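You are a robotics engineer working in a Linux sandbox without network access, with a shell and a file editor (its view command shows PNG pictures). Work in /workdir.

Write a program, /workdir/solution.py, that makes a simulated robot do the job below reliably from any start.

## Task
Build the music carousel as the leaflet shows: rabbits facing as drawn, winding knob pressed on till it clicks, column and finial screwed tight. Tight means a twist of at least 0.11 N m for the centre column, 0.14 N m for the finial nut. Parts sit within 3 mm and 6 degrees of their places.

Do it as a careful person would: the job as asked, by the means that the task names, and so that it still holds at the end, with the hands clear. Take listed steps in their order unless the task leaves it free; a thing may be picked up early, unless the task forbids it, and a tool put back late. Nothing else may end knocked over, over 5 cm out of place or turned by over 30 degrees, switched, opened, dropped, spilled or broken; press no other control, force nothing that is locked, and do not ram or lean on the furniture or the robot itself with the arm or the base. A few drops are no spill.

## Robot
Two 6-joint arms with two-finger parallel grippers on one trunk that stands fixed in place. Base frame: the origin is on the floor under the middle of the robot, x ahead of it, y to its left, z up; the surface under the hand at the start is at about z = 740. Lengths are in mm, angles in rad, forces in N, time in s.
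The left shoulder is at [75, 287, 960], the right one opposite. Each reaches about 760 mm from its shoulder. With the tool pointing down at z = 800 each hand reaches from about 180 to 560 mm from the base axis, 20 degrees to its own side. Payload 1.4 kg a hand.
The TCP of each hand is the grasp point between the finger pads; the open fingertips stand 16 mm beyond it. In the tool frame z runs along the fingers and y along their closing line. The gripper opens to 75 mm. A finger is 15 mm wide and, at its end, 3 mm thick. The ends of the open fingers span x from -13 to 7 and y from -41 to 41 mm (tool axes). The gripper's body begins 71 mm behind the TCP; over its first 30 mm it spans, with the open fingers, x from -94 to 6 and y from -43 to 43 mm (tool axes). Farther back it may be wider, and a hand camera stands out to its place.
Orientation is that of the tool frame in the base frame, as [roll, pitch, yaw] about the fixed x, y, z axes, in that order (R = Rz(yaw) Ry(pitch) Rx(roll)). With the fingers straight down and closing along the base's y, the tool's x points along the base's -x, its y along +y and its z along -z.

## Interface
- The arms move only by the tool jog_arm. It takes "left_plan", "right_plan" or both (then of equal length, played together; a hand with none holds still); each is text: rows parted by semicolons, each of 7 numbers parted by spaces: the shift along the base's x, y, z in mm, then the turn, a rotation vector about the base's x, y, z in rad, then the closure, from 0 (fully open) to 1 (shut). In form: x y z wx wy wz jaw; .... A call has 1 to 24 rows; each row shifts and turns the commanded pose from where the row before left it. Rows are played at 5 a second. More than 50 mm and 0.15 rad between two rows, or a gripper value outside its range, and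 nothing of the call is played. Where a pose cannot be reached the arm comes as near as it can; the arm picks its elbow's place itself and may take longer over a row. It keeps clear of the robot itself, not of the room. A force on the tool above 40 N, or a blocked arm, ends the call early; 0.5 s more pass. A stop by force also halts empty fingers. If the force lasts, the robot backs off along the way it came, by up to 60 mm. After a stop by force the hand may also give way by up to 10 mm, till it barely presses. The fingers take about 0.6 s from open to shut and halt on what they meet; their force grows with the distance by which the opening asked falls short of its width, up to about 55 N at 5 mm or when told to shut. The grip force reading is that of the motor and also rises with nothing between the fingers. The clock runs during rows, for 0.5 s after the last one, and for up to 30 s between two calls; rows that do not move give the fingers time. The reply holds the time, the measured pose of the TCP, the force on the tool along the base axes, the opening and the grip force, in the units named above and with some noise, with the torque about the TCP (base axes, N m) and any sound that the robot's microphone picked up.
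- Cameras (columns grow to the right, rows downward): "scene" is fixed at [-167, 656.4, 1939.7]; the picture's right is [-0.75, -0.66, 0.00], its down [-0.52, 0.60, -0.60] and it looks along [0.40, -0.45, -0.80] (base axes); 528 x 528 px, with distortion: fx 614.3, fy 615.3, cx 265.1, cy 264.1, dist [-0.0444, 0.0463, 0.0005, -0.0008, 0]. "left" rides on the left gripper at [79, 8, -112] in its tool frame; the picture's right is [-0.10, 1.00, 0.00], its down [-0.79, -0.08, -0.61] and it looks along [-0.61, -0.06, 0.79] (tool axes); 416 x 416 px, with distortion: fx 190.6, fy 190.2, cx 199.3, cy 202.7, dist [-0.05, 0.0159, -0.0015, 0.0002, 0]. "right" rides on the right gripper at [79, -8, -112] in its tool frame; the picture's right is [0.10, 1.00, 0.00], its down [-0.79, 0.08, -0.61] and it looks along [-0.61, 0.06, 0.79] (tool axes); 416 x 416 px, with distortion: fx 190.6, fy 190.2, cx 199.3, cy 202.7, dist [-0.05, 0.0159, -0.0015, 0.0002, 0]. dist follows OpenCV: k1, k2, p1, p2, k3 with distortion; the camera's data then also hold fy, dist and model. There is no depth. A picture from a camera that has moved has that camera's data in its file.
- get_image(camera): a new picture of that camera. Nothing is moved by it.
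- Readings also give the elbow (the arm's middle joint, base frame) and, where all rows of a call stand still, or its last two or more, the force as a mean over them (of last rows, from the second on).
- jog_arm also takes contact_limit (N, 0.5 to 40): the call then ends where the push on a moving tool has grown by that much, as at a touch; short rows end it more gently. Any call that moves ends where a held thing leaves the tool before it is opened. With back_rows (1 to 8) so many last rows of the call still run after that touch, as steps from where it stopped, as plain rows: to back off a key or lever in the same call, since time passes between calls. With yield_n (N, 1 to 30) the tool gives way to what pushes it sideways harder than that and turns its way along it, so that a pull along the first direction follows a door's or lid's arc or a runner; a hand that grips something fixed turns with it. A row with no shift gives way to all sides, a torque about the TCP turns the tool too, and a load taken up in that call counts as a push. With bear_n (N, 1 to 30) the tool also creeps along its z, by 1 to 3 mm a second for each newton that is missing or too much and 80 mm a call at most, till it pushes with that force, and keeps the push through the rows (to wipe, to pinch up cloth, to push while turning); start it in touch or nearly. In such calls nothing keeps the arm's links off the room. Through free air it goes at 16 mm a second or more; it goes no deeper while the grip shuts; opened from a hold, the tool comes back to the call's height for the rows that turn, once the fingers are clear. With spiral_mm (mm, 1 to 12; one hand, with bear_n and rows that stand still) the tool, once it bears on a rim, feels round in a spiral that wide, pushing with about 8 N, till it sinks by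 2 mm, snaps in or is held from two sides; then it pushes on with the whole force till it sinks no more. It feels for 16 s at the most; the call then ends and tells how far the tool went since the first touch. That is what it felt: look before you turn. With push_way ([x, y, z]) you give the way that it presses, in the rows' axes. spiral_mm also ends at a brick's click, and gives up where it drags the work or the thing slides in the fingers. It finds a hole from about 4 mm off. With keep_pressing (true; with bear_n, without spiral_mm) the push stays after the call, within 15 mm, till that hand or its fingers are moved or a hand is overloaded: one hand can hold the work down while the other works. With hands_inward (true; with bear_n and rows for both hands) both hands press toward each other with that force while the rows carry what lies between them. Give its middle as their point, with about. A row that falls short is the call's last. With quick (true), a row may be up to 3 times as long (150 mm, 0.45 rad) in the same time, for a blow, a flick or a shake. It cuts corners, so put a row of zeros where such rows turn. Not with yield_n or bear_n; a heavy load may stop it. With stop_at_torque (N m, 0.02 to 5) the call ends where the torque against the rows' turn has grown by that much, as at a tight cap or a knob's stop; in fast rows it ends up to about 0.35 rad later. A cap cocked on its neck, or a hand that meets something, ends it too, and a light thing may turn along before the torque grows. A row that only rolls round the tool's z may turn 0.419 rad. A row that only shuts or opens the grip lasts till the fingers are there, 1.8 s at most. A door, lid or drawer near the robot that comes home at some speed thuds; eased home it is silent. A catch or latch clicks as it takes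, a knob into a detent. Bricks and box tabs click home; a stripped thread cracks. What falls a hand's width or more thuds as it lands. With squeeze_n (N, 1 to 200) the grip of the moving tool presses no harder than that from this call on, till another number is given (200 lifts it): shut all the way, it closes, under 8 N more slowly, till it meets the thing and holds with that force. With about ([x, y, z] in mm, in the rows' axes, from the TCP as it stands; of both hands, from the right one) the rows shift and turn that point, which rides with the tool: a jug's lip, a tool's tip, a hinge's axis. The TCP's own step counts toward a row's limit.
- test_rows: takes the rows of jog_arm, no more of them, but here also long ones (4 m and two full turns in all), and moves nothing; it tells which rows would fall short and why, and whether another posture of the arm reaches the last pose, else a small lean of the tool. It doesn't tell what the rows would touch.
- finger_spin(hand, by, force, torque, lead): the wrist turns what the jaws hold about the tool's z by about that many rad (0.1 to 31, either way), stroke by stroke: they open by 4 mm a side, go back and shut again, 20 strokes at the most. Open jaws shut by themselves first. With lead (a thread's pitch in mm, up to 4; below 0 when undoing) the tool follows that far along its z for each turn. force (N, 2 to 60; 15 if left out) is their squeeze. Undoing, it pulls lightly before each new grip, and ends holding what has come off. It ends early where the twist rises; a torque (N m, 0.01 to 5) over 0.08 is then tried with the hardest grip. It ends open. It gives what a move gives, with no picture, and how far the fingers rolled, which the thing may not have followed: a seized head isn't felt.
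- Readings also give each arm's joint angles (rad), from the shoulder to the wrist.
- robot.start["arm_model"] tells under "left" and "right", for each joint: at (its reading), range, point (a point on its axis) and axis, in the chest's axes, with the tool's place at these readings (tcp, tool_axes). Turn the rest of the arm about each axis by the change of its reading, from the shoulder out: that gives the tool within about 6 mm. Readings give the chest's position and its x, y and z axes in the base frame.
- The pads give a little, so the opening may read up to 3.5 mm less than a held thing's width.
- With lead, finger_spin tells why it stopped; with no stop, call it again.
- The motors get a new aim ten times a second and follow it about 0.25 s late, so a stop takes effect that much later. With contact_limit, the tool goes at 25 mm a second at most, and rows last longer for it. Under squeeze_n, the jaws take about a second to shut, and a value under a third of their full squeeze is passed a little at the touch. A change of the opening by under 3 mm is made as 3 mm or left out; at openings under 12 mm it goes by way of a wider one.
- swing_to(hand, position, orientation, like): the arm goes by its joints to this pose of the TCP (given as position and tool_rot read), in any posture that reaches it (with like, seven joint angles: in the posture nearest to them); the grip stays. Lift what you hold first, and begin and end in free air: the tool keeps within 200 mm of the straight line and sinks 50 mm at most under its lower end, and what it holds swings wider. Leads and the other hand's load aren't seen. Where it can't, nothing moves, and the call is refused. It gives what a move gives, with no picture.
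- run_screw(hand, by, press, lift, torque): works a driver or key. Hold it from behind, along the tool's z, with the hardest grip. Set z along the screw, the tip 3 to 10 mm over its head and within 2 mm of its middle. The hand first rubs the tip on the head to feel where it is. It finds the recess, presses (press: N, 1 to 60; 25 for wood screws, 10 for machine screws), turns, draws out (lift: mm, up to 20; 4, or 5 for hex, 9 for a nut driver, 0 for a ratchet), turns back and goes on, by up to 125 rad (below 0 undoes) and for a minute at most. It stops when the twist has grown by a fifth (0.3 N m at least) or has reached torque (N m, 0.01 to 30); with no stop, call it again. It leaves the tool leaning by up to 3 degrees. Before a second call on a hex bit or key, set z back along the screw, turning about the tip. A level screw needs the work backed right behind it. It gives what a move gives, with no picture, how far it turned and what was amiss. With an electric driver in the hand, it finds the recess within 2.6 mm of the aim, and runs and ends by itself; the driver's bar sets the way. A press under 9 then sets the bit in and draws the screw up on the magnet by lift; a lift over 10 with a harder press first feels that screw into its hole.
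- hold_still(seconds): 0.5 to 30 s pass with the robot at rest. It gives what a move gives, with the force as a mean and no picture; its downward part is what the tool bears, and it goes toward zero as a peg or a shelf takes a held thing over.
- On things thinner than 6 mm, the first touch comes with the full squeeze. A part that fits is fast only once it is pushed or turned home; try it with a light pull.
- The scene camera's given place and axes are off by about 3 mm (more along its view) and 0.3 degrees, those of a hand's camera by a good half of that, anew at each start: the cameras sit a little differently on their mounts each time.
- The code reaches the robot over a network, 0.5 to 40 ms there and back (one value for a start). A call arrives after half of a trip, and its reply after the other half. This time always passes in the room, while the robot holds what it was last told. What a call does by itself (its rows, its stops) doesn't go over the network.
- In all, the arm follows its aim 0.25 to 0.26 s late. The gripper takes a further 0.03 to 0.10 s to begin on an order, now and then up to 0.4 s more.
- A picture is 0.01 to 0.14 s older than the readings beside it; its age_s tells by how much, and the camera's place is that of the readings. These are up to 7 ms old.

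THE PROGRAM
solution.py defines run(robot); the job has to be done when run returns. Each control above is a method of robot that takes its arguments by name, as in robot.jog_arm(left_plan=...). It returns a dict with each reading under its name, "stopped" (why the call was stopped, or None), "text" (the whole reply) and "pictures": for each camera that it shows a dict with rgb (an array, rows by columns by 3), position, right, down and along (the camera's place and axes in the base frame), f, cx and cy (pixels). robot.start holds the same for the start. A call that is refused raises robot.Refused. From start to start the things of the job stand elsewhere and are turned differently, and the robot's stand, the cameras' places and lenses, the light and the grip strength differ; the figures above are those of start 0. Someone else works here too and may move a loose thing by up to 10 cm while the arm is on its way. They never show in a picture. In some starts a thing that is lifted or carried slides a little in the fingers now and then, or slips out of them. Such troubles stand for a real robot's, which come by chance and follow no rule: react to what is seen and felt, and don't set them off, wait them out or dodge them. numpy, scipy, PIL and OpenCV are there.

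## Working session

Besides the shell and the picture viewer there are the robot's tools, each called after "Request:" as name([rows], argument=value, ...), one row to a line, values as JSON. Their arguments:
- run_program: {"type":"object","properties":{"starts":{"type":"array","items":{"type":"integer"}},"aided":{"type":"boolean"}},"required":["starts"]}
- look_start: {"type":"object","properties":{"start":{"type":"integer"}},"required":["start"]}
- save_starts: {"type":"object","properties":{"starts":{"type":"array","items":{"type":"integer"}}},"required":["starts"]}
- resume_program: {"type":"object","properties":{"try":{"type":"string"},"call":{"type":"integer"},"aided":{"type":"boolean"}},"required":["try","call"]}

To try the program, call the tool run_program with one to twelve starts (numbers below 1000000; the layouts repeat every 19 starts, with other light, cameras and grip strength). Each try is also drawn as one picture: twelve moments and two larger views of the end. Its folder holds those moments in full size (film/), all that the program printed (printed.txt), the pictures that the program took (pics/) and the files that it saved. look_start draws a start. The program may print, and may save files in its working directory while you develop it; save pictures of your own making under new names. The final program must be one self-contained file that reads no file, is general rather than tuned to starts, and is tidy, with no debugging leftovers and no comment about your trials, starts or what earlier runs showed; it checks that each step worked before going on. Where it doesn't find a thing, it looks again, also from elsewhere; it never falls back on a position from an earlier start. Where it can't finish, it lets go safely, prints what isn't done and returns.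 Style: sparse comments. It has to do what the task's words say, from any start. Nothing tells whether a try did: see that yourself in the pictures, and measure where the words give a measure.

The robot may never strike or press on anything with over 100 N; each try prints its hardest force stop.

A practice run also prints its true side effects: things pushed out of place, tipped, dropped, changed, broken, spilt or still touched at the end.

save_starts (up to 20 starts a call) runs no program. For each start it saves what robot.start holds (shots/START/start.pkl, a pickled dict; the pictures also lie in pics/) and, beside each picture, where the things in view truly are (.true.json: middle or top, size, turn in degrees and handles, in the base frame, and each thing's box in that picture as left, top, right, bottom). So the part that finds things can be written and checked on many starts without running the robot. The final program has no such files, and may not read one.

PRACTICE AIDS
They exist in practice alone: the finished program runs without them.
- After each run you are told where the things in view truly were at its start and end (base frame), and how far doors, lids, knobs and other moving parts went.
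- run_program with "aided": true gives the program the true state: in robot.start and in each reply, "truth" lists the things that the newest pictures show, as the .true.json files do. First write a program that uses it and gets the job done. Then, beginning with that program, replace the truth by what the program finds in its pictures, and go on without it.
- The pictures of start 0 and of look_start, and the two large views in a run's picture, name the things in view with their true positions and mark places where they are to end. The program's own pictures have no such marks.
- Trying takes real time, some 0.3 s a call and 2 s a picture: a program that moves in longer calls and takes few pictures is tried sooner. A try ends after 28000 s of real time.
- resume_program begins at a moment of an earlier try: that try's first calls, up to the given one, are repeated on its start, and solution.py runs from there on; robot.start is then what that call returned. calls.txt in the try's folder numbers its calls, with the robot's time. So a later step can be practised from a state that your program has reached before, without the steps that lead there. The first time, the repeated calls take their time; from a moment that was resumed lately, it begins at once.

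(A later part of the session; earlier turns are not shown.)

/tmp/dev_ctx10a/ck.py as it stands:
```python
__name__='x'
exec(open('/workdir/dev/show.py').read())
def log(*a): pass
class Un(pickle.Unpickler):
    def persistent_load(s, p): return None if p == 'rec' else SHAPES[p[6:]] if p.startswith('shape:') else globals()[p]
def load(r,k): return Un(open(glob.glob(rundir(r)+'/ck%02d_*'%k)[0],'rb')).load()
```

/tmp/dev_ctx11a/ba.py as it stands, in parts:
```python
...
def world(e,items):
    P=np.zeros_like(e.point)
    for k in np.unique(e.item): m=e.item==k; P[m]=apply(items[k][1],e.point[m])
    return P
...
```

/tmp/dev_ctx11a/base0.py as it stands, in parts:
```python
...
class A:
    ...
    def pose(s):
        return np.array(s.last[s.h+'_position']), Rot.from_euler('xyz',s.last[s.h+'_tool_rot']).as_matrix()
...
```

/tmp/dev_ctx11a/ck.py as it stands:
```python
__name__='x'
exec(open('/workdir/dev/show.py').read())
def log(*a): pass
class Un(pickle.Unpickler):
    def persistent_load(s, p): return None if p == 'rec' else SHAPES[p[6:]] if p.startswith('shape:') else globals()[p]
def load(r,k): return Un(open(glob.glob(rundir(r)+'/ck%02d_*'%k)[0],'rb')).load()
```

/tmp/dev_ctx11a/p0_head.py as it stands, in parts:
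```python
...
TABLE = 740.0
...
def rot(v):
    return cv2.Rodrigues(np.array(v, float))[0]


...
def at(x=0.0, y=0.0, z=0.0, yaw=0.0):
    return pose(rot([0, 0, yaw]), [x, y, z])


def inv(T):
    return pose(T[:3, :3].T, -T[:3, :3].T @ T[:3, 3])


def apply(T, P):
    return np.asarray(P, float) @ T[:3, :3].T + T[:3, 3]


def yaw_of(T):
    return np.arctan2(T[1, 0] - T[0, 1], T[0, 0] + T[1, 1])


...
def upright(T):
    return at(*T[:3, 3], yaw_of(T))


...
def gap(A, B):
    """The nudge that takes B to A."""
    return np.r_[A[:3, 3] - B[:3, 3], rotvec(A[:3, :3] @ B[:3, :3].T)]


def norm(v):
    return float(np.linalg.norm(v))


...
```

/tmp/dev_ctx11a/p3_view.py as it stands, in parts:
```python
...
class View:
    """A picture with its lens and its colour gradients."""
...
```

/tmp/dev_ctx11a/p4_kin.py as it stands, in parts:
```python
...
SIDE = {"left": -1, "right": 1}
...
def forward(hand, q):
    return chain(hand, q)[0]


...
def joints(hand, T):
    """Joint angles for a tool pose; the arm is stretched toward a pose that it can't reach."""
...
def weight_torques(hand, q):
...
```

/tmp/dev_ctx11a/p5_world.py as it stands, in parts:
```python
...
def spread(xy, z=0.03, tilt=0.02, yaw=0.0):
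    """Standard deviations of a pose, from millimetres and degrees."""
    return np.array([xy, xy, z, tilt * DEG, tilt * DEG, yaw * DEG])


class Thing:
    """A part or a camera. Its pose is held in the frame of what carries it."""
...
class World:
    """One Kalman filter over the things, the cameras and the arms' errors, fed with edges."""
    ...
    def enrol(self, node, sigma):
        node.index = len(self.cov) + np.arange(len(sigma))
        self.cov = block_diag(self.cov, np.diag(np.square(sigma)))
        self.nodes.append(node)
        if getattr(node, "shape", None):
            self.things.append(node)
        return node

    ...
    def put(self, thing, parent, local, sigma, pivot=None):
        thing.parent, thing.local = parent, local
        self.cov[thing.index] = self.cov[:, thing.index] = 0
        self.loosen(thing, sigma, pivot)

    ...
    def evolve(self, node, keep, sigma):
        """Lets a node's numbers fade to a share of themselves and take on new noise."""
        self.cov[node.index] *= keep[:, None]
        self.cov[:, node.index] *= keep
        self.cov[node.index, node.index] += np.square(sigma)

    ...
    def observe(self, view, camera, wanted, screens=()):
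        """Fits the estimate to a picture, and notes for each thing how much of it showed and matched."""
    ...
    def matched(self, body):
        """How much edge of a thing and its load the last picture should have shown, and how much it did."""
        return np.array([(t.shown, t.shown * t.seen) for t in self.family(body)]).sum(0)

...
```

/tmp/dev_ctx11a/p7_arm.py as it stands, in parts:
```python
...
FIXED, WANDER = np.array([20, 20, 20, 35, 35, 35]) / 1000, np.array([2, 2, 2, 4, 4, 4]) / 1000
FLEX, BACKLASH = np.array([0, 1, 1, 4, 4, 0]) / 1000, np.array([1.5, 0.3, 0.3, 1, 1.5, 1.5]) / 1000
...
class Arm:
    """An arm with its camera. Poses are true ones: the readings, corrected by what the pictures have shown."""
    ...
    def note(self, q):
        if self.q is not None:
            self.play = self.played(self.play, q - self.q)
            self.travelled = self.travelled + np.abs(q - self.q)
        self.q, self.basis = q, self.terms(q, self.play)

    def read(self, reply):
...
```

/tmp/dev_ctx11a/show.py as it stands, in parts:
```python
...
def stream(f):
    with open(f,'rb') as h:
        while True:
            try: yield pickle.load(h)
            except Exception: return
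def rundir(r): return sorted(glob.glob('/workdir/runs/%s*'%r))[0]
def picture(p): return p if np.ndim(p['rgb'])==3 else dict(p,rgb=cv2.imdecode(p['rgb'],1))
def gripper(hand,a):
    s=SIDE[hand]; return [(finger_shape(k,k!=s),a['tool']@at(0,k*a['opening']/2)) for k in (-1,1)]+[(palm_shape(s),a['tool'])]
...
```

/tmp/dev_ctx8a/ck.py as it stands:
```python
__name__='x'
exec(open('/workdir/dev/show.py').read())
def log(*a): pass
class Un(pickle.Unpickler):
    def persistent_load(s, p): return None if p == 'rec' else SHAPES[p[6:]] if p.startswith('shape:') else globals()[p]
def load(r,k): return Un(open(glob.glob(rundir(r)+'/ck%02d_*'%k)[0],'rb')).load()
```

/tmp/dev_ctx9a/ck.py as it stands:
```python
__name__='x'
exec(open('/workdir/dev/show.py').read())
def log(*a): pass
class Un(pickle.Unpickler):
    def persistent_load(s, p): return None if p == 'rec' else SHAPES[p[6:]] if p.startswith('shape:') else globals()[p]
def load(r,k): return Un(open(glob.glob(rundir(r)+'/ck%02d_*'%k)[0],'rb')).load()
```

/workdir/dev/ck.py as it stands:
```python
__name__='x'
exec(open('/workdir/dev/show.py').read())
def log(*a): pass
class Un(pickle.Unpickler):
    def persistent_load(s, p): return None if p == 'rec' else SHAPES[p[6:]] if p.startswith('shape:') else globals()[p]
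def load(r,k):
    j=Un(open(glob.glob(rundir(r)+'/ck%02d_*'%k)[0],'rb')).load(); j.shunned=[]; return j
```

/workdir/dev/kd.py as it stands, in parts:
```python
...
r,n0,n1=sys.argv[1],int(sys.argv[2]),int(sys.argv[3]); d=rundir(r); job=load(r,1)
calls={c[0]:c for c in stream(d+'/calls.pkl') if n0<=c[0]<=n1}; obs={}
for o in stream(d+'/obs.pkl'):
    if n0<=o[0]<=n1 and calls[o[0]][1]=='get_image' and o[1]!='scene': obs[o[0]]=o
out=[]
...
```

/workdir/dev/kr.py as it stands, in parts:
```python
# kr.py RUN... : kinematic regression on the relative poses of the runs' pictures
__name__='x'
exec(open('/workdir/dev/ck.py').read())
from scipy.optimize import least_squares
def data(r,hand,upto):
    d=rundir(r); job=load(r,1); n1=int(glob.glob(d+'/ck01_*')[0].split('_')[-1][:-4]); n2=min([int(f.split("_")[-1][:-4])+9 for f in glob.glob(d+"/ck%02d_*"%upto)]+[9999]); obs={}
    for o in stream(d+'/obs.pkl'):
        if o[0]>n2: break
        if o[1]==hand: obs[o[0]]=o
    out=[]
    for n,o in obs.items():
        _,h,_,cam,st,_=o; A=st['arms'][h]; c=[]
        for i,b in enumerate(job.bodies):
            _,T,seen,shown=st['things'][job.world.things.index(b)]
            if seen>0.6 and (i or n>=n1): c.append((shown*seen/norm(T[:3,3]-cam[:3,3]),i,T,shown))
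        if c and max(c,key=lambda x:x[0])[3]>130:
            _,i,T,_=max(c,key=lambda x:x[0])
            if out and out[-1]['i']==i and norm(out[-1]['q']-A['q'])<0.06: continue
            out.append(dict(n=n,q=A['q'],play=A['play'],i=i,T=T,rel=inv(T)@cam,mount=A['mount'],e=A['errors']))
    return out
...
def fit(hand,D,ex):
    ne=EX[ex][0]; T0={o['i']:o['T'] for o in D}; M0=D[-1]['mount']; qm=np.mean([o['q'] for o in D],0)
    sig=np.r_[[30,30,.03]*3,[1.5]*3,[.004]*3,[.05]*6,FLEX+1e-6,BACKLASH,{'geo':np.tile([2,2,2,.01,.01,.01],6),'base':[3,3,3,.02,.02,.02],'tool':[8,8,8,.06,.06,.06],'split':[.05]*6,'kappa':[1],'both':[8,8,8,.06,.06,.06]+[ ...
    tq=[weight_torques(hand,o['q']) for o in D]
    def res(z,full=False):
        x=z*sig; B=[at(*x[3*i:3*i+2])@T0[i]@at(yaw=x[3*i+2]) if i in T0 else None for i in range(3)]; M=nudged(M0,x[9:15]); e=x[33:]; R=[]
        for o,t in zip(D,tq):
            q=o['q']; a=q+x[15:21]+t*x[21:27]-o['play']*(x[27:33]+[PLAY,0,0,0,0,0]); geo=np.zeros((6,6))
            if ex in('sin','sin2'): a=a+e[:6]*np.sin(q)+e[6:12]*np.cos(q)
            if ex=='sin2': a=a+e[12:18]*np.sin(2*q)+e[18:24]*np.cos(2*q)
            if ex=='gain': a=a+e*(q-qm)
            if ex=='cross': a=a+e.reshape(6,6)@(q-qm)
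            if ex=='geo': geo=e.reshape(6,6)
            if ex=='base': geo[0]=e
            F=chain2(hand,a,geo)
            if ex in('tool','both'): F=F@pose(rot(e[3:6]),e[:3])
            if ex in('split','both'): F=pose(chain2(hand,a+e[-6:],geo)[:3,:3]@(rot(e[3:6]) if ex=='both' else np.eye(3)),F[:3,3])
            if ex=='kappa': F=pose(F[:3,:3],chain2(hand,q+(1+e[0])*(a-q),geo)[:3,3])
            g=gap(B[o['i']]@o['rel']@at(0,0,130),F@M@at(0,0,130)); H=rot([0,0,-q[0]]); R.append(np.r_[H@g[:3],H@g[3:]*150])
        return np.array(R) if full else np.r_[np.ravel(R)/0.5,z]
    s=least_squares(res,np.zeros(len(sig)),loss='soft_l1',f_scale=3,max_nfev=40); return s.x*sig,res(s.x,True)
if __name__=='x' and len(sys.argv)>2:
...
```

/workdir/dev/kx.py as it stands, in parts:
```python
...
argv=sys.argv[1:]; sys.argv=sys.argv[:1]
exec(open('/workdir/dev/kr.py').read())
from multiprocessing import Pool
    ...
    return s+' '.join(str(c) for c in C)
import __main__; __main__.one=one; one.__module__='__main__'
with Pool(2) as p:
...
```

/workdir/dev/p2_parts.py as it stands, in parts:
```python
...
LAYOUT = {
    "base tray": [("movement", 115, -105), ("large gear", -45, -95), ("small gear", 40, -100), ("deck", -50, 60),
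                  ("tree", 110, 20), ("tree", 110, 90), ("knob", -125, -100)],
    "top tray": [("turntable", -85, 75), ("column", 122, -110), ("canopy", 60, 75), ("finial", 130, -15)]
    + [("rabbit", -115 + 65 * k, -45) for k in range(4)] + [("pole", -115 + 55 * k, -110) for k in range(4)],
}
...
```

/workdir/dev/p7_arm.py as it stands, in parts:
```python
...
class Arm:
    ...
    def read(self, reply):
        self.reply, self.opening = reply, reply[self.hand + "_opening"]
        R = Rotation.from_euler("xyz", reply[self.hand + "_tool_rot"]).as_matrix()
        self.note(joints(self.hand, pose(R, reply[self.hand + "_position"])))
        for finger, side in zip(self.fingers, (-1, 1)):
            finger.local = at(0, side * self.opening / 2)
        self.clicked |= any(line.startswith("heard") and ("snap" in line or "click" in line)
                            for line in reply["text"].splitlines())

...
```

```bash
cd /workdir && cat > dev/kf.py <<'E'
# kf.py RUN hand upto: free camera fits against single bodies, then the regression
__name__='y'
import sys
argv=sys.argv[1:]; sys.argv=sys.argv[:1]
exec(open('/workdir/dev/kr.py').read())
from multiprocessing import Pool
r,hand,upto=argv[0],argv[1],int(argv[2]); d=rundir(r); f='/tmp/kf_%s_%s.pkl'%(r,hand)
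if not os.path.exists(f):
    D=data(r,hand,upto); job=load(r,1); ns={o['n'] for o in D}
    calls={c[0]:c for c in stream(d+'/calls.pkl') if c[0] in ns}; obs={o[0]:o for o in stream(d+'/obs.pkl') if o[0] in ns and o[1]==hand}
    def one(o):
        _,_,_,cam,st,_=obs[o['n']]; A=st['arms'][hand]; view=View(picture(calls[o['n']][3]['pictures'][hand]))
        w=World(); g=[]; c=w.enrol(Thing('camera',None,cam),np.zeros(6)); body=job.bodies[o['i']]; B=o['T']
        for k,t in enumerate(job.world.things):
            U=st['things'][k][1]
            if k==A['held']: g.append(Thing(t.kind,c,inv(cam)@U))
            elif t is body: w.enrol(Thing(t.kind,None,U),np.zeros(6))
            elif t.parent is body and norm(gap(U,B@t.local)[:3])<4: w.enrol(Thing(t.kind,None,B@t.local),np.zeros(6))
            else: g.append(Thing(t.kind,None,U))
        g+=[Thing('finger',c,inv(cam)@U,s) for s,U in gripper(hand,A)]
        for s in (3,1.5,1):
            w.put(c,None,c.local,spread(s,s,0.4*s,0.4*s)); w.observe(view,c,w.things,g)
        return dict(o,rel=inv(B)@c.local,seen=sum(t.shown*t.seen for t in w.things)/sum(t.shown for t in w.things),moved=gap(c.local,cam))
    import __main__; __main__.one=one; one.__module__='__main__'
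    with Pool(2) as p: D=p.map(one,D)
    pickle.dump(D,open(f,'wb'))
D=pickle.load(open(f,'rb'))
for ex in argv[3].split(','):
    x,R=fit(hand,D,ex); print(r,hand,len(D),ex,'rms',np.sqrt((R**2).mean(0)).round(2),(x[15:21]*1000).round(),x[33:].round(3)*np.where(np.abs(x[33:])<0.2,1000,1) if len(x)<46 else '',(x[21:27]*1000).round(1),x[9:15].round(3))
    if os.environ.get('V') and ex==argv[3].split(',')[0]:
        for o,g in zip(D,R): print('  ',o['n'],o['i'],o['q'].round(2),g.round(1),round(o['seen'],2),(o['moved']*[1,1,1,57,57,57]).round(1))
E
V=1 python dev/kf.py 031_start125 left 4 none,tool,split,kappa,base,geo,cross | cut -c1-200
```

```text
031_start125 left 29 none rms [1.68 1.26 0.59 0.34 0.5  1.17] [  13.  -28.   41. -112.   27.   47.] [] [ 0.   1.8 -2.1  2.3 -0.1 -0. ] [-2.01 -0.12 -4.12 -0.   -0.    0.  ]
   6 2 [-0.54  0.31  1.59  0.87  0.01 -0.01] [-0.5 -0.   0.7  0.   0.9  0.3] 0.9 [-0.5  1.  -0.2 -0.  -0.1 -0. ]
   8 2 [-0.67  0.21  1.87  0.61 -0.38 -0.55] [-0.3  0.5 -0.1 -0.2  0.8 -0.6] 0.9 [-0.9  0.8  0.9  0.   0.1  0.1]
   10 2 [-0.42  0.31  1.79  0.7   0.26  0.52] [ 0.7 -0.7  1.   0.2  1.4  0.4] 0.89 [-0.7 -0.5  0.8  0.1 -0.1  0. ]
   12 1 [-0.36  1.15  0.66  1.26 -0.08 -0.45] [ 2.6  4.2 -0.1 -0.6 -0.7 -0.2] 0.87 [ 6.1  7.4 -1.6 -0.8  0.4 -0.7]
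   24 1 [-0.39  1.16  0.82  1.09 -0.11 -0.47] [ 0.5  0.4  0.   0.2 -0.3 -0.4] 0.76 [ 0.4  0.4 -0.8  0.  -0.1  0.1]
   30 0 [-0.73  0.38  1.91  0.78 -0.21 -0.86] [ 0.8  0.2 -0.1 -0.   0.7  0.7] 0.77 [-0.4 -0.6  0.1  0.2 -0.1  0.1]
   32 0 [-0.26  0.54  1.68  1.01 -0.03  0.38] [ 1.4  1.6  0.4 -0.4  0.1  0.5] 0.93 [ 0.8  0.4  0.2  0.   0.1 -0.1]
   35 0 [-0.27  0.64  1.76  0.84 -0.02  0.38] [ 2.9  1.2 -0.5 -0.4 -0.3  0.5] 0.91 [ 0.9 -0.7 -0.5 -0.  -0.  -0.1]
   42 0 [-0.27  0.59  1.75  0.9  -0.02  0.37] [ 2.2  1.6 -0.1 -0.4 -0.1  0.7] 0.93 [ 0.4 -0.2  0.   0.   0.  -0. ]
   44 0 [-0.8   0.64  1.63  0.98 -0.03 -0.44] [ 0.1 -0.3  0.2 -0.1  0.5  0.3] 0.78 [-0.5 -0.5  0.3  0.2 -0.1  0.1]
   48 0 [-0.79  0.67  1.64  0.93 -0.04 -0.44] [ 0.5 -0.1 -0.3  0.1 -0.   0.8] 0.69 [-0.5 -0.3 -0.   0.1 -0.2  0. ]
   54 0 [-0.79  0.6   1.6   1.03 -0.04 -0.44] [ 0.   0.3 -0.1 -0.   0.3  0.7] 0.77 [-0.  -0.1  0.4  0.1  0.   0. ]
   56 1 [0.19 0.62 1.7  0.83 0.07 0.83] [-1.1 -0.7  1.2 -0.1  0.2 -2.4] 0.86 [ 0.6  0.3  0.1 -0.   0.1 -0.1]
   60 1 [0.17 0.7  1.77 0.69 0.07 0.82] [-0.3 -0.4  1.  -0.2  0.  -2.3] 0.8 [ 0.4  0.1  0.3  0.1  0.1 -0.1]
   64 1 [0.17 0.65 1.75 0.75 0.07 0.82] [-1.  -0.4  1.2  0.3  0.4 -2.4] 0.86 [ 0.4 -0.5  0.7  0.2  0.2 -0. ]
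   66 0 [-0.88  0.76  1.21  1.14 -0.09 -0.52] [-1.5 -0.9 -0.6  0.1  0.5  0.2] 0.76 [-1.1 -0.4 -0.9  0.1 -0.3  0. ]
   70 0 [-0.85  0.77  1.24  1.09 -0.08 -0.5 ] [-1.1 -1.1 -0.9  0.4  0.4  0.6] 0.8 [-0.9 -0.7 -0.7  0.2 -0.3  0.1]
   76 0 [-0.85  0.86  1.36  0.88 -0.08 -0.5 ] [-0.5 -0.4 -0.4 -0.  -0.9  0.1] 0.68 [-0.4  1.  -0.8 -0.3 -0.3 -0.1]
   80 0 [-0.85  0.8   1.29  1.   -0.08 -0.5 ] [-1.4 -0.3 -0.5 -0.1 -0.4  0.1] 0.81 [-0.4  0.8 -0.5 -0.2 -0.2 -0.1]
   82 1 [-0.04  0.63  1.69  0.91 -0.02  0.33] [-3.3 -1.2  0.6 -0.  -0.6 -2.3] 0.85 [-0.3  0.2 -0.5  0.  -0.1 -0.1]
   85 1 [-0.05  0.72  1.75  0.77 -0.02  0.33] [-2.3 -1.2  0.8  0.3 -0.1 -2.5] 0.79 [ 0.2 -0.2  0.4  0.2  0.1 -0.1]
   89 1 [-0.05  0.68  1.73  0.83 -0.02  0.33] [-2.7 -1.4  0.6  0.2 -0.4 -2.3] 0.82 [-0.1 -0.5 -0.1  0.1 -0.  -0.1]
   91 0 [-0.79  0.73  1.48  1.02 -0.02 -0.7 ] [ 0.1 -0.9 -0.3  0.6  0.3  0.5] 0.77 [ 0.  -0.7  0.1  0.2  0.   0. ]
   95 0 [-0.78  0.76  1.5   0.97 -0.02 -0.69] [ 0.3 -0.9 -0.5  0.5  0.3  0.7] 0.71 [ 0.1 -0.6  0.2  0.2  0.1  0. ]
   98 0 [-0.78  0.79  1.52  0.92 -0.02 -0.69] [ 0.2 -0.4 -0.5  0.4  0.1  0.4] 0.72 [ 0.2 -0.2  0.2  0.1  0.1 -0. ]
   102 0 [-0.78  0.72  1.47  1.05 -0.02 -0.69] [ 0.  -0.5 -0.3  0.6 -0.1  0.5] 0.75 [-0.  -0.3  0.1  0.1  0.  -0. ]
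   104 1 [0.09 1.09 0.81 1.11 0.1  0.45] [ 3.9  1.5 -0.2 -0.2  0.1  0.1] 0.89 [ 3.5  2.5  0.6 -0.4  0.6 -0.5]
   107 1 [0.07 1.12 0.93 0.98 0.1  0.46] [ 3.   0.9  0.2 -0.1  0.  -0.1] 0.84 [ 2.3  1.5  0.8 -0.1  0.5 -0.4]
   111 1 [0.07 1.11 0.88 1.05 0.1  0.46] [ 1.5  2.7 -0.6 -0.9  0.2  1.1] 0.92 [ 0.   2.2 -0.3 -0.5  0.5  0.3]
031_start125 left 29 tool rms [1.69 1.27 0.55 0.35 0.48 1.15] [  12.  -22.   41. -117.   27.   20.] [-2.58  1.01 -5.63 -3.   -0.   26.  ] [ 0.   1.5 -1.8  2.  -0.8  0. ] [-0.09  0.04 -0.19 -0.   -0.  
031_start125 left 29 split rms [1.22 1.28 0.75 0.3  0.62 1.08] [  22.  -58.   62. -156.   51.   53.] [ -7.  11.  11.  11. -25.  -8.] [-0.   2.7  0.5  1.2 -0.   0. ] [-1.4  -0.31 -3.91 -0.   -0.    0. 
031_start125 left 29 kappa rms [1.16 1.4  0.66 0.32 0.56 1.09] [  11.  -53.   48. -110.   28.   44.] [0.52] [-0.   2.4  0.9  1.8  0.9  0. ] [-0.59 -0.44 -2.02 -0.   -0.    0.  ]
031_start125 left 29 base rms [1.54 1.25 0.41 0.33 0.38 1.17] [  13.   -3.   41. -130.   29.   47.] [-170.     26.     10.43    1.     -2.      2.  ] [-0.   0.8 -1.3  4.1  1.4 -0. ] [-1.29  0.48 -0.13
031_start125 left 29 geo rms [1.   0.95 0.39 0.37 0.35 0.64] [  20.  -21.   43. -118.   16.   41.]  [ 0.   1.   0.4  3.5  1.2 -0. ] [-1.73 -2.93  0.32 -0.   -0.    0.  ]
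031_start125 left 29 cross rms [0.48 0.64 0.37 0.31 0.33 0.46] [   0.  -52.   71. -116.   24.   18.]  [-0.   0.7  0.3  3.2  0.1 -0. ] [-0.63 -3.92  0.18 -0.   -0.    0.  ]
```

```bash
cd /workdir && grep -n "LAYOUT" -A8 dev/p2_parts.py | head -30; cat > dev/kg.py <<'E'
# kg.py RUN hand AIDEDRUN: true tool against the reading, from free fits on a tray whose true place is known
__name__='y'
import sys
argv=sys.argv[1:]; sys.argv=sys.argv[:1]
exec(open('/workdir/dev/kr.py').read())
r,hand,ar=argv; D=pickle.load(open('/tmp/kf_%s_%s.pkl'%(r,hand),'rb'))
tr=next(stream(rundir(ar)+'/calls.pkl'))[3]['truth']; B={}
for i,name in ((1,'base tray'),(2,'top tray')):
    T0=next((o['T'] for o in D if o['i']==i),None)
    if T0 is None: continue
    P=[];Q=[]
    for kind,x,y in LAYOUT[name]:
        if kind in('movement','deck','rabbit','canopy'): continue
        p=apply(T0,[x,y,0])[:2]; c=[t['centre'][:2] for t in tr if kind in t['name'] and norm(t['centre'][:2]-p)<30]
        if c: P.append([x,y]); Q.append(c[0])
    P,Q=np.array(P),np.array(Q); s=least_squares(lambda z:(apply(at(z[0],z[1],740,z[2]),np.c_[P,0*P[:,0]])[:,:2]-Q).ravel(),[*T0[:2,3],yaw_of(T0)]); B[i]=at(s.x[0],s.x[1],740,s.x[2])
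    print(name,len(P),s.fun.round(1),'est-true',gap(T0,B[i])*[1,1,1,57,57,57])
for o in D:
    if o['i'] in B:
        T=B[o['i']]@o['rel']@inv(o['mount']); F=forward(hand,o['q']); g=gap(T,F); H=rot([0,0,-o['q'][0]])
        print(o['n'],o['i'],o['q'].round(2),(H@g[:3]).round(1),(H@g[3:]*57.3).round(1),((joints(hand,T)-o['q'])*1000).round())
E
python dev/kg.py 031_start125 left 029_start30
```

```text
16:LAYOUT = {
17-    "base tray": [("movement", 115, -105), ("large gear", -45, -95), ("small gear", 40, -100), ("deck", -50, 60),
18-                  ("tree", 110, 20), ("tree", 110, 90), ("knob", -125, -100)],
19-    "top tray": [("turntable", -85, 75), ("column", 122, -110), ("canopy", 60, 75), ("finial", 130, -15)]
20-    + [("rabbit", -115 + 65 * k, -45) for k in range(4)] + [("pole", -115 + 55 * k, -110) for k in range(4)],
21-}
22-
23-
24-def tray_shape(name):
--
32:    for kind, x, y in LAYOUT[name]:
33-        if kind in cups:
34-            s.tube(SLATE, *cups[kind], x, y)
35-        elif kind == "rabbit":
36-            s.frame(SLATE, 27, 13.2, 2.3, 5, 12, at(x, y))
37-    return s
38-
39-
40-def kit_shapes():
41:    S = {name: tray_shape(name) for name in LAYOUT}
42-    s = S["case"] = Shape().frame(WALNUT, 174, 134, 8, 0, 44).box(WALNUT, 174, 134, 0, 8)
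43-    s.turned(BRASS, [(7.8, 8), (7.8, 26), (3.7, 26), (3.7, 88.5), (2.2, 90), (0, 90)], *SPINDLE)
44-    s.turned(BRASS, [(4.9, 8), (4.9, 26), (2.7, 26), (2.7, 39), (1.7, 40), (0, 40)], *PIN)
45-    s.frame(MAPLE, 44.5, 36.9, 2.4, 8, 12.5, at(*SHAFT))
46-    s = S["movement"] = Shape().box((85, 80, 75), 41.2, 33.4, 0, 15.2).box(STEEL, 41.1, 33.3, 15, 15.25, edges=False)
47-    s.tube(BRASS, 10, 0, 18, 21.8).turned((170, 160, 145), [(2.9, 21.8), (2.9, 55.5), (1.9, 56.5), (0, 56.5)])
48-    S["small gear"] = Shape().turned(WHITE, [(21.5, 0), (21.5, 3.9), (7.9, 3.9)]).tube(WHITE, 7.9, 2.7, 3.9, 15)
49-    S["large gear"] = Shape().turned(AMBER, [(29, 0), (29, 3.7), (9.2, 3.7)]).tube(AMBER, 9.2, 4.2, 3.7, 15)
base tray 4 [ 0.4 -0.1 -0.3 -0.3 -0.2  0.5  0.1 -0. ] est-true [13.51  3.16 -0.    0.    0.    0.04]
top tray 5 [ 0.  -0.  -0.1 -0.1 -0.  -0.   0.   0.   0.   0.1] est-true [10.36 -1.91 -0.   -0.   -0.    0.51]
6 2 [-0.54  0.31  1.59  0.87  0.01 -0.01] [ 2.4 -9.6  7.9] [-0.1 -5.1 -2.3] [-23. -72.  82. -99.   7.  16.]
8 2 [-0.67  0.21  1.87  0.61 -0.38 -0.55] [  0.5 -12.    8.6] [-0.1 -4.1 -2.4] [-29. -67.  69. -78.   7.  11.]
10 2 [-0.42  0.31  1.79  0.7   0.26  0.52] [  2.5 -10.1   8.8] [-0.2 -5.8 -2.4] [ -24.  -76.   85. -105.    9.   16.]
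12 1 [-0.36  1.15  0.66  1.26 -0.08 -0.45] [11.3  4.6 -2.1] [-1.2 -4.9 -1.3] [  15.  -77.  154. -166.   25.   35.]
24 1 [-0.39  1.16  0.82  1.09 -0.11 -0.47] [ 8.3  2.7 -1.8] [-0.8 -4.7 -1.2] [   9.  -72.  145. -158.   18.   28.]
56 1 [0.19 0.62 1.7  0.83 0.07 0.83] [2.1 1.9 0.2] [-1.3 -5.6 -2.1] [  13.  -77.  116. -132.   25.   49.]
60 1 [0.17 0.7  1.77 0.69 0.07 0.82] [2.1 2.9 0.4] [-1.4 -5.6 -1.9] [  17.  -71.  115. -137.   27.   49.]
64 1 [0.17 0.65 1.75 0.75 0.07 0.82] [1.8 3.  0.3] [-1.2 -5.5 -1.9] [  16.  -73.  114. -132.   23.   48.]
82 1 [-0.04  0.63  1.69  0.91 -0.02  0.33] [ 0.8 -1.9 -3.6] [-1.5 -5.6 -2. ] [   2.  -78.  123. -142.   24.   38.]
85 1 [-0.05  0.72  1.75  0.77 -0.02  0.33] [ 0.9 -0.9 -2.8] [-1.4 -5.3 -1.8] [   4.  -70.  117. -140.   22.   37.]
89 1 [-0.05  0.68  1.73  0.83 -0.02  0.33] [ 0.9 -1.3 -3.5] [-1.4 -5.5 -1.8] [   3.  -73.  120. -143.   23.   36.]
104 1 [0.09 1.09 0.81 1.11 0.1  0.45] [ 9.9  7.7 -0.5] [-0.9 -5.4 -1.3] [  20.  -78.  153. -164.   24.   40.]
107 1 [0.07 1.12 0.93 0.98 0.1  0.46] [ 8.2  8.4 -0.3] [-0.9 -5.4 -1.2] [  22.  -76.  150. -163.   23.   39.]
111 1 [0.07 1.11 0.88 1.05 0.1  0.46] [ 7.2 10.1 -1.9] [-1.2 -5.4 -0.7] [  27.  -83.  168. -174.   28.   36.]
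```

```bash
cd /workdir && python - <<'E'
s=open('dev/kr.py').read()
s=s.replace("[.05]*6,FLEX","[.1]*6,FLEX").replace("loss='soft_l1',f_scale=3,max_nfev=40","method='lm',max_nfev=1500")
s=s.replace("'base':[3,3,3,.02,.02,.02]","'base':[20,20,20,.03,.03,.001]").replace("'tool':[8,8,8,.06,.06,.06]","'tool':[20,20,20,.1,.1,.001]").replace("'split':[.05]*6","'split':[.15]*6")
s=s.replace("[30,30,.03]*3","[100,100,.2]*3")
open('dev/kr.py','w').write(s)
E
python dev/kf.py 031_start125 left 4 none,tool,split,kappa,base | cut -c1-230; V=1 python dev/kf.py 031_start125 left 4 none | cut -c1-90
```

```text
031_start125 left 29 none rms [1.5  1.32 0.6  0.38 0.58 1.16] [  10.  -35.   52. -116.   28.   47.] [] [ 0.   2.  -2.8  1.6 -0.7  0. ] [-1.92 -0.04 -4.08 -0.    0.    0.  ]
031_start125 left 29 tool rms [1.51 1.34 0.57 0.39 0.56 1.14] [  12.  -29.   52. -121.   28.   47.] [ -2.36 181.    -5.55  -3.     1.     0.  ] [ 0.   1.8 -2.6  1.1 -1.7  0. ] [-0.01  0.   -0.03 -0.   -0.    0.  ]
031_start125 left 29 split rms [1.19 1.17 0.82 0.32 0.66 1.06] [   9.  -63.   66. -158.   58.   82.] [ -9.  11.  11.  11. -32. -37.] [ 0.   2.9  0.6  0.9 -0.4  0. ] [-1.69 -1.56 -3.67 -0.   -0.    0.  ]
031_start125 left 29 kappa rms [1.19 1.24 0.67 0.34 0.57 1.1 ] [  12.  -55.   48. -111.   28.   46.] [0.49] [0.  2.5 0.9 1.4 0.9 0. ] [-1.16 -0.49 -1.85 -0.   -0.   -0.  ]
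031_start125 left 29 base rms [1.48 1.24 0.42 0.35 0.4  1.17] [  19.   -3.   43. -133.   29.   48.] [ -0.74 -36.    11.41   1.    -3.     0.  ] [ 0.   0.8 -1.   3.6  2.1  0. ] [-1.59  0.55  0.42 -0.    0.   -0.  ]
031_start125 left 29 none rms [1.5  1.32 0.6  0.38 0.58 1.16] [  10.  -35.   52. -116.   2
   6 2 [-0.54  0.31  1.59  0.87  0.01 -0.01] [-0.6  0.1  0.7  0.   1.2  0.3] 0.9 [-0.5  1.
   8 2 [-0.67  0.21  1.87  0.61 -0.38 -0.55] [-0.2  0.6 -0.  -0.2  1.  -0.6] 0.9 [-0.9  0.
   10 2 [-0.42  0.31  1.79  0.7   0.26  0.52] [ 0.7 -0.7  1.1  0.1  1.7  0.4] 0.89 [-0.7 -
   12 1 [-0.36  1.15  0.66  1.26 -0.08 -0.45] [ 2.2  3.5 -0.2 -0.5 -0.7 -0.1] 0.87 [ 6.1  
   24 1 [-0.39  1.16  0.82  1.09 -0.11 -0.47] [ 0.3  0.1 -0.   0.2 -0.3 -0.1] 0.76 [ 0.4  
   30 0 [-0.73  0.38  1.91  0.78 -0.21 -0.86] [1.  0.2 0.1 0.1 0.8 1.1] 0.77 [-0.4 -0.6  0
   32 0 [-0.26  0.54  1.68  1.01 -0.03  0.38] [ 1.1  1.9  0.5 -0.4  0.2  0.7] 0.93 [ 0.8  
   35 0 [-0.27  0.64  1.76  0.84 -0.02  0.38] [ 2.7  1.6 -0.5 -0.5 -0.2  0.7] 0.91 [ 0.9 -
   42 0 [-0.27  0.59  1.75  0.9  -0.02  0.37] [ 2.1  1.9 -0.1 -0.4 -0.   0.9] 0.93 [ 0.4 -
   44 0 [-0.8   0.64  1.63  0.98 -0.03 -0.44] [ 0.2 -0.4  0.2 -0.1  0.4  0.6] 0.78 [-0.5 -
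   48 0 [-0.79  0.67  1.64  0.93 -0.04 -0.44] [ 0.8 -0.5 -0.3  0.1 -0.1  1. ] 0.69 [-0.5 -
   54 0 [-0.79  0.6   1.6   1.03 -0.04 -0.44] [ 0.2 -0.1 -0.   0.   0.3  0.9] 0.77 [-0.  -
   56 1 [0.19 0.62 1.7  0.83 0.07 0.83] [-1.2 -1.1  1.2 -0.1  0.3 -2.2] 0.86 [ 0.6  0.3  0
   60 1 [0.17 0.7  1.77 0.69 0.07 0.82] [-0.2 -0.6  0.9 -0.3  0.1 -2.1] 0.8 [ 0.4  0.1  0.
   64 1 [0.17 0.65 1.75 0.75 0.07 0.82] [-1.  -0.6  1.2  0.2  0.5 -2.2] 0.86 [ 0.4 -0.5  0
   66 0 [-0.88  0.76  1.21  1.14 -0.09 -0.52] [-1.8 -1.  -0.6  0.2  0.5  0.4] 0.76 [-1.1 -
   70 0 [-0.85  0.77  1.24  1.09 -0.08 -0.5 ] [-1.3 -1.4 -0.9  0.5  0.4  0.8] 0.8 [-0.9 -0
   76 0 [-0.85  0.86  1.36  0.88 -0.08 -0.5 ] [-0.6 -0.7 -0.5  0.1 -0.9  0.3] 0.68 [-0.4  
   80 0 [-0.85  0.8   1.29  1.   -0.08 -0.5 ] [-1.6 -0.7 -0.5  0.  -0.4  0.3] 0.81 [-0.4  
   82 1 [-0.04  0.63  1.69  0.91 -0.02  0.33] [-3.  -1.8  0.6 -0.  -0.6 -2.1] 0.85 [-0.3  
   85 1 [-0.05  0.72  1.75  0.77 -0.02  0.33] [-1.9 -1.6  0.8  0.2 -0.2 -2.3] 0.79 [ 0.2 -
   89 1 [-0.05  0.68  1.73  0.83 -0.02  0.33] [-2.3 -1.8  0.6  0.1 -0.5 -2.1] 0.82 [-0.1 -
   91 0 [-0.79  0.73  1.48  1.02 -0.02 -0.7 ] [ 0.2 -0.9 -0.4  0.7  0.3  0.8] 0.77 [ 0.  -
   95 0 [-0.78  0.76  1.5   0.97 -0.02 -0.69] [ 0.4 -1.1 -0.5  0.6  0.2  0.9] 0.71 [ 0.1 -
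   98 0 [-0.78  0.79  1.52  0.92 -0.02 -0.69] [ 0.3 -0.6 -0.6  0.5  0.   0.6] 0.72 [ 0.2 -
   102 0 [-0.78  0.72  1.47  1.05 -0.02 -0.69] [ 0.1 -0.8 -0.3  0.8 -0.2  0.7] 0.75 [-0.  
   104 1 [0.09 1.09 0.81 1.11 0.1  0.45] [ 3.1  1.2 -0.3 -0.2  0.2  0.3] 0.89 [ 3.5  2.5  
   107 1 [0.07 1.12 0.93 0.98 0.1  0.46] [ 2.3  0.8  0.1 -0.1  0.1  0.2] 0.84 [ 2.3  1.5  
   111 1 [0.07 1.11 0.88 1.05 0.1  0.46] [ 0.8  2.7 -0.7 -0.9  0.2  1.4] 0.92 [ 0.   2.2 -
```

```bash
cd /workdir && cat dev/lib.py; cat dev/build.py; cat > dev/rp.py <<'E'
# rp.py "VARIANT;VARIANT" RUN:n1 ... : replays a run's hand pictures through the filter with another arm model
__name__='x'
import sys
argv=sys.argv[1:]; sys.argv=sys.argv[:1]
exec(open('/workdir/dev/ck.py').read())
from multiprocessing import Pool
import time
class Fake:
    def get_image(s,camera): return s.reply
def one(a):
    var,r,n1=a; d=rundir(r); t0=time.time(); env=dict(C=np.zeros((6,6)),F=FIXED,W=WANDER,X=FLEX,X0=np.zeros(6)); exec(var,globals(),env)
    calls=[]
    for c in stream(d+'/calls.pkl'):
        if c[0]>n1: break
        calls.append(c)
    obs={}
    for o in stream(d+'/obs.pkl'):
        if o[0]>n1: break
        obs[o[0]]=o
    job=load(r,0); w=job.world; n0=int(glob.glob(d+'/ck00_*')[0].split('_')[-1][:-4]); fake=Fake(); C=np.array(env['C'],float)*np.ones((6,6))/1000; keep=np.nonzero(C.T.ravel())[0]
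    mid=np.array([0,0.7,1.5,0.9,0,0])
    def terms(self,q,play): return np.hstack([np.eye(6),np.eye(6),np.diag(weight_torques(self.hand,q)),-np.diag(play),np.kron(q-mid-[0.3*SIDE[self.hand],0,0,0,0,0],np.eye(6))[:,keep]])
    Arm.terms=terms
    for arm in job.arms:
        i=arm.index; w.cov[i,i]=np.r_[env['F'],env['W'],env['X'],BACKLASH]**2; arm.errors=np.r_[arm.errors[:12],env['X0'],arm.errors[18:24],np.zeros(len(keep))]
        arm.index=np.r_[i,len(w.cov)+np.arange(len(keep))]; w.cov=block_diag(w.cov,np.diag(C.T.ravel()[keep]**2)); arm.robot=fake; arm.note(arm.q); arm.count=0
    home={t:(t.parent,t.local) for t in w.things}; out=[]; dragged=False; lines=[]
    for n,name,kw,rep,_ in calls:
        if n<=n0: continue
        if name!='get_image':
            for arm in job.arms:
                if arm.hand+'_position' in rep: arm.read(rep)
            continue
        hand=kw['camera']
        if hand=='scene' or n not in obs: continue
        st=obs[n][4]; A=st['arms'][hand]; arm=[x for x in job.arms if x.hand==hand][0]; P={t:s[1] for t,s in zip(w.things,st['things'])}
        for k,t in enumerate(w.things):
            if t is job.case:
                if k==A['held']: continue
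                if not dragged and norm(P[t][:2,3]-t.local[:2,3])>40 and n>8:
                    T=upright(arm.pose()@inv(A['tool'])@P[t]); T[2,3]=TABLE; w.put(t,None,T,spread(4,yaw=3)); dragged=True
            elif t in job.bodies: continue
            elif k==A['held']: w.put(t,arm,inv(arm.mount)@np.eye(4) if 0 else arm.camera.local@inv(A['cam'])@P[t],spread(0.5,0.5,0.5,0.5))
            else:
                par,loc=home[t]
                if norm(gap(inv(P[par])@P[t],loc)[:3])<4 and t.parent is par: continue
                par=job.case if norm(P[t][:2,3]-P[job.case][:2,3])<120 else job.bodies[1]; L=inv(P[par])@P[t]
                if t.parent is not par or norm(gap(L,t.local)*[1,1,1,57,57,57])>1.5: w.put(t,par,L,spread(0.5,0.5,0.5,1))
        view=View(picture(rep['pictures'][hand])); arm.note(joints(hand,view.given@inv(arm.mount)))
        k=np.ones(len(arm.errors)); k[6:12]=np.exp(-norm(arm.travelled)/1.5-0.004); s=np.zeros(len(k)); s[6:12]=env['W']; far=norm(arm.travelled)>0.5
        w.evolve(arm,k,s*np.sqrt(1-k**2)); arm.errors,arm.travelled=arm.errors*k,np.zeros(6)
        b=min(job.bodies,key=lambda b:norm(b.pose()[:3,3]-arm.pose()[:3,3])); before=inv(b.pose())@arm.camera.pose()@at(0,0,130); B=[x.local for x in job.bodies]
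        if arm.count<3: w.observe(view,arm.camera,arm.gripper,arm.gripper)
        arm.count+=1; w.observe(view,arm.camera,w.things,arm.gripper)
        g=gap(inv(b.pose())@arm.camera.pose()@at(0,0,130),before); sh=np.array([w.matched(x) for x in job.bodies]); mv=max(norm(gap(x.local,y)[:2]) for x,y in zip(job.bodies,B))
        out.append((n,far,arm.count,norm(g[:3]),sh[:,1].sum()/max(sh[:,0].sum(),1),mv))
        lines.append('  %d %s %s far%d innov %s seen %s moved %.1f %s'%(n,hand[0],b.kind[:4],far,g[:3].round(1),(sh[:,1]/(sh[:,0]+1e-6)).round(2),mv,(1000*(arm.errors[:6])).round()))
    O=np.array(out,float); late=O[(O[:,2]>9)]; F=late[late[:,1]>0]
    s='%-28s %s n=%d innov far mean %.2f max %.1f near %.2f seen %.3f min %.2f bodymove mean %.2f max %.1f t=%.0f'%(var[:28],r,len(O),F[:,3].mean(),F[:,3].max(),late[late[:,1]==0][:,3].mean(),O[:,4].mean(),O[3:,4].min(),late[:,5].mean(),late[:,5].max(),time.time()-t0)
    return s+('\n'+'\n'.join(l for l,o in zip(lines,out) if o[1] or o[3]>1.5) if os.environ.get('V') else '')
import __main__; __main__.one=one; one.__module__='__main__'
with Pool(2) as p:
    for x in p.imap(one,[(v,r.split(':')[0],int(r.split(':')[1])) for r in argv[1:] for v in argv[0].split('|')]): print(x,flush=True)
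E
V=1 python dev/rp.py "C=0|C=12" 031_start125:120
```

```text
import pickle,sys,json,time,glob,os
for f in sorted(glob.glob('/workdir/dev/p[0-9]_*.py')): exec(compile(open(f).read(),f,'exec'))
np.set_printoptions(precision=2, suppress=True, linewidth=200)
exec(open('/workdir/dev/lib0.py').read().split('linewidth=200)')[1])
def truth(s):
    th={}
    for f in glob.glob(f'/workdir/shots/{s}/pics/*.true.json'):
        for t in json.load(open(f))['things']: th.setdefault(t['name'],t)
    return th
# build.py [last=K] [from=RUN:STEP] [extra=file] | final
import sys,glob,re
a=dict(x.split('=',1) if '=' in x else (x,1) for x in sys.argv[1:]); cfg={}
src=''.join(open(f).read() for f in sorted(glob.glob('/workdir/dev/p[0-9]_*.py')))
if 'last' in a: cfg['last']=int(a['last'])
if 'extra' in a: cfg['extra']=open(a['extra']).read()
if 'pre' in a: cfg['pre']=open(a['pre']).read()
if 'from' in a:
    r,k=a['from'].split(':'); f=glob.glob('/workdir/runs/%s*/ck%02d_*.pkl'%(r,int(k)))[0]
    cfg.update(ck=f,first=int(k),call=int(f[:-4].split('_')[-1])); print('resume',f.split('/')[-2],'call',cfg['call'])
if 'drop' in a: cfg['drop']=a['drop']
if 'call' in a: cfg['call']=int(a['call'])
if 'first' in a: cfg['first']=int(a['first'])
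if 'final' in a:
    import ast
    drop=set()
    for n in ast.walk(ast.parse(src)):
        if isinstance(n,ast.Expr) and isinstance(n.value,ast.Call) and getattr(n.value.func,'id','')=='log': drop|=set(range(n.lineno,n.end_lineno+1))
    src=''.join(l for i,l in enumerate(src.splitlines(True),1) if i not in drop)
else: src+=open('/workdir/dev/devhook.py').read().replace('@CFG@',repr(cfg))
compile(src,'s','exec'); open('/workdir/solution.py','w').write(src)
C=0                          031_start125 n=41 innov far mean 3.73 max 8.3 near 0.50 seen 0.745 min 0.25 bodymove mean 0.28 max 1.8 t=108
  6 l case far1 innov [10.2 -7.2  7.1] seen [0.87 0.93 0.89] moved 11.2 [-23. -34.  37. -87.   4.   8.]
  8 l case far1 innov [ 1.  -1.7 -0.7] seen [0.85 0.84 0.91] moved 3.8 [-15. -25.  28. -80.  10.  17.]
  10 l case far1 innov [-1.1  1.3  0.6] seen [0.92 0.92 0.88] moved 4.7 [ -1. -26.  29. -88.  18.  31.]
  12 l case far1 innov [-6.1 -0.2 -3.5] seen [0.11 0.59 0.29] moved 4.1 [ 10. -19.  18. -86.  22.  37.]
  16 l case far0 innov [-4.1  1.3 -3. ] seen [0.18 0.54 0.34] moved 1.4 [ 16. -24.  19. -89.  25.  45.]
  30 l case far1 innov [-0.2  2.1 -0.1] seen [0.77 0.86 0.84] moved 4.1 [ 20. -37.  31. -94.  27.  50.]
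  32 l base far1 innov [-1.1  1.9 -0.8] seen [0.92 0.83 0.78] moved 0.2 [ 20. -36.  30. -97.  26.  50.]
  44 l case far1 innov [-0.1 -3.3 -1.4] seen [0.77 0.92 0.92] moved 1.8 [ 17. -31.  31. -96.  25.  46.]
  56 l base far1 innov [-2.5  0.7  0.9] seen [0.82 0.86 0.71] moved 1.1 [ 16. -27.  25. -94.  25.  44.]
  66 l case far1 innov [ 0.1 -3.  -2. ] seen [0.75 0.93 0.91] moved 0.7 [ 15. -24.  21. -93.  25.  43.]
  82 l base far1 innov [-1.5  0.7  0.9] seen [0.93 0.86 0.82] moved 0.2 [ 16. -24.  19. -93.  25.  43.]
  91 l case far1 innov [ 0.3 -1.9 -1.6] seen [0.73 0.82 0.89] moved 0.3 [ 15. -23.  18. -93.  25.  42.]
  104 l base far1 innov [-7.6  2.9 -1.3] seen [0.   0.69 0.91] moved 0.2 [ 16. -26.  21. -95.  25.  41.]
  113 l case far1 innov [-0.8 -4.8 -0.9] seen [0.05 0.92 0.89] moved 0.3 [ 14. -31.  30. -96.  24.  39.]
C=12                         031_start125 n=41 innov far mean 2.47 max 4.9 near 0.49 seen 0.807 min 0.70 bodymove mean 0.34 max 2.1 t=111
  6 l case far1 innov [10.2 -7.2  7.1] seen [0.87 0.94 0.89] moved 10.8 [-22. -32.  36. -85.   4.   7.]
  8 l case far1 innov [ 1.1 -1.5 -0.8] seen [0.86 0.84 0.9 ] moved 1.3 [-17. -30.  31. -82.   7.  11.]
  10 l case far1 innov [-0.4 -0.6 -0.5] seen [0.92 0.92 0.87] moved 1.6 [-13. -32.  37. -89.   9.  16.]
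  12 l case far1 innov [-14.2   9.4 -11.1] seen [0.75 0.87 0.9 ] moved 0.9 [ -2. -28.  35. -96.  15.  23.]
  16 l case far0 innov [-0.1 -1.9  0. ] seen [0.73 0.63 0.  ] moved 0.9 [  -3.  -32.   48. -101.   15.   23.]
  30 l case far1 innov [-1.6  0.5 -0.6] seen [0.77 0.86 0.84] moved 2.1 [   1.  -34.   52. -103.   17.   26.]
  32 l base far1 innov [ 0.6 -2.8 -1.6] seen [0.93 0.83 0.78] moved 2.1 [   5.  -40.   67. -111.   21.   33.]
  35 l base far0 innov [-1.2  0.5 -1.7] seen [0.92 0.72 0.76] moved 0.3 [   7.  -38.   68. -113.   22.   34.]
  44 l case far1 innov [ 2.8 -3.5 -1.9] seen [0.77 0.92 0.92] moved 1.0 [   7.  -38.   66. -112.   21.   32.]
  56 l base far1 innov [-0.   0.3 -0.8] seen [0.82 0.86 0.71] moved 0.9 [   6.  -36.   61. -110.   22.   32.]
  66 l case far1 innov [-0.6 -3.5 -0.2] seen [0.75 0.93 0.91] moved 1.4 [   4.  -36.   64. -112.   22.   30.]
  82 l base far1 innov [ 0.3 -0.4 -0.2] seen [0.92 0.86 0.83] moved 0.7 [   4.  -38.   71. -115.   22.   30.]
  91 l case far1 innov [ 0.6 -1.  -0.4] seen [0.72 0.82 0.89] moved 0.3 [   4.  -38.   74. -117.   22.   31.]
  104 l base far1 innov [ 4.2  0.5 -1.7] seen [0.   0.89 0.93] moved 0.8 [   2.  -38.   73. -117.   22.   28.]
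  113 l case far1 innov [-0.4 -0.4 -0.5] seen [0.19 0.92 0.91] moved 0.0 [   2.  -37.   74. -117.   21.   28.]
```

```bash
cd /workdir && python - <<'E'
s=open('dev/rp.py').read()
s=s.replace("        k=np.ones(len(arm.errors));","        if norm(arm.travelled)<0.2 and arm.count>2: continue\n        k=np.ones(len(arm.errors));").replace("O[:,2]>9","O[:,2]>5")
open('dev/rp.py','w').write(s)
E
(python dev/rp.py "C=0|C=12|C=7|C=20|C=[12,12,12,0,0,0]|C=[12,12,12,12,8,3];F=np.array([20,30,40,50,35,35])/1000;X0=FLEX*.8" 033_start144:520 033_start133:160 033_start131:520 > /tmp/rp1.txt 2>&1; cat /tmp/rp1.txt)
```

```text
Still running in the background as job /tmp/bash_jobs.1000/662a933034ba (pid 14587).
```

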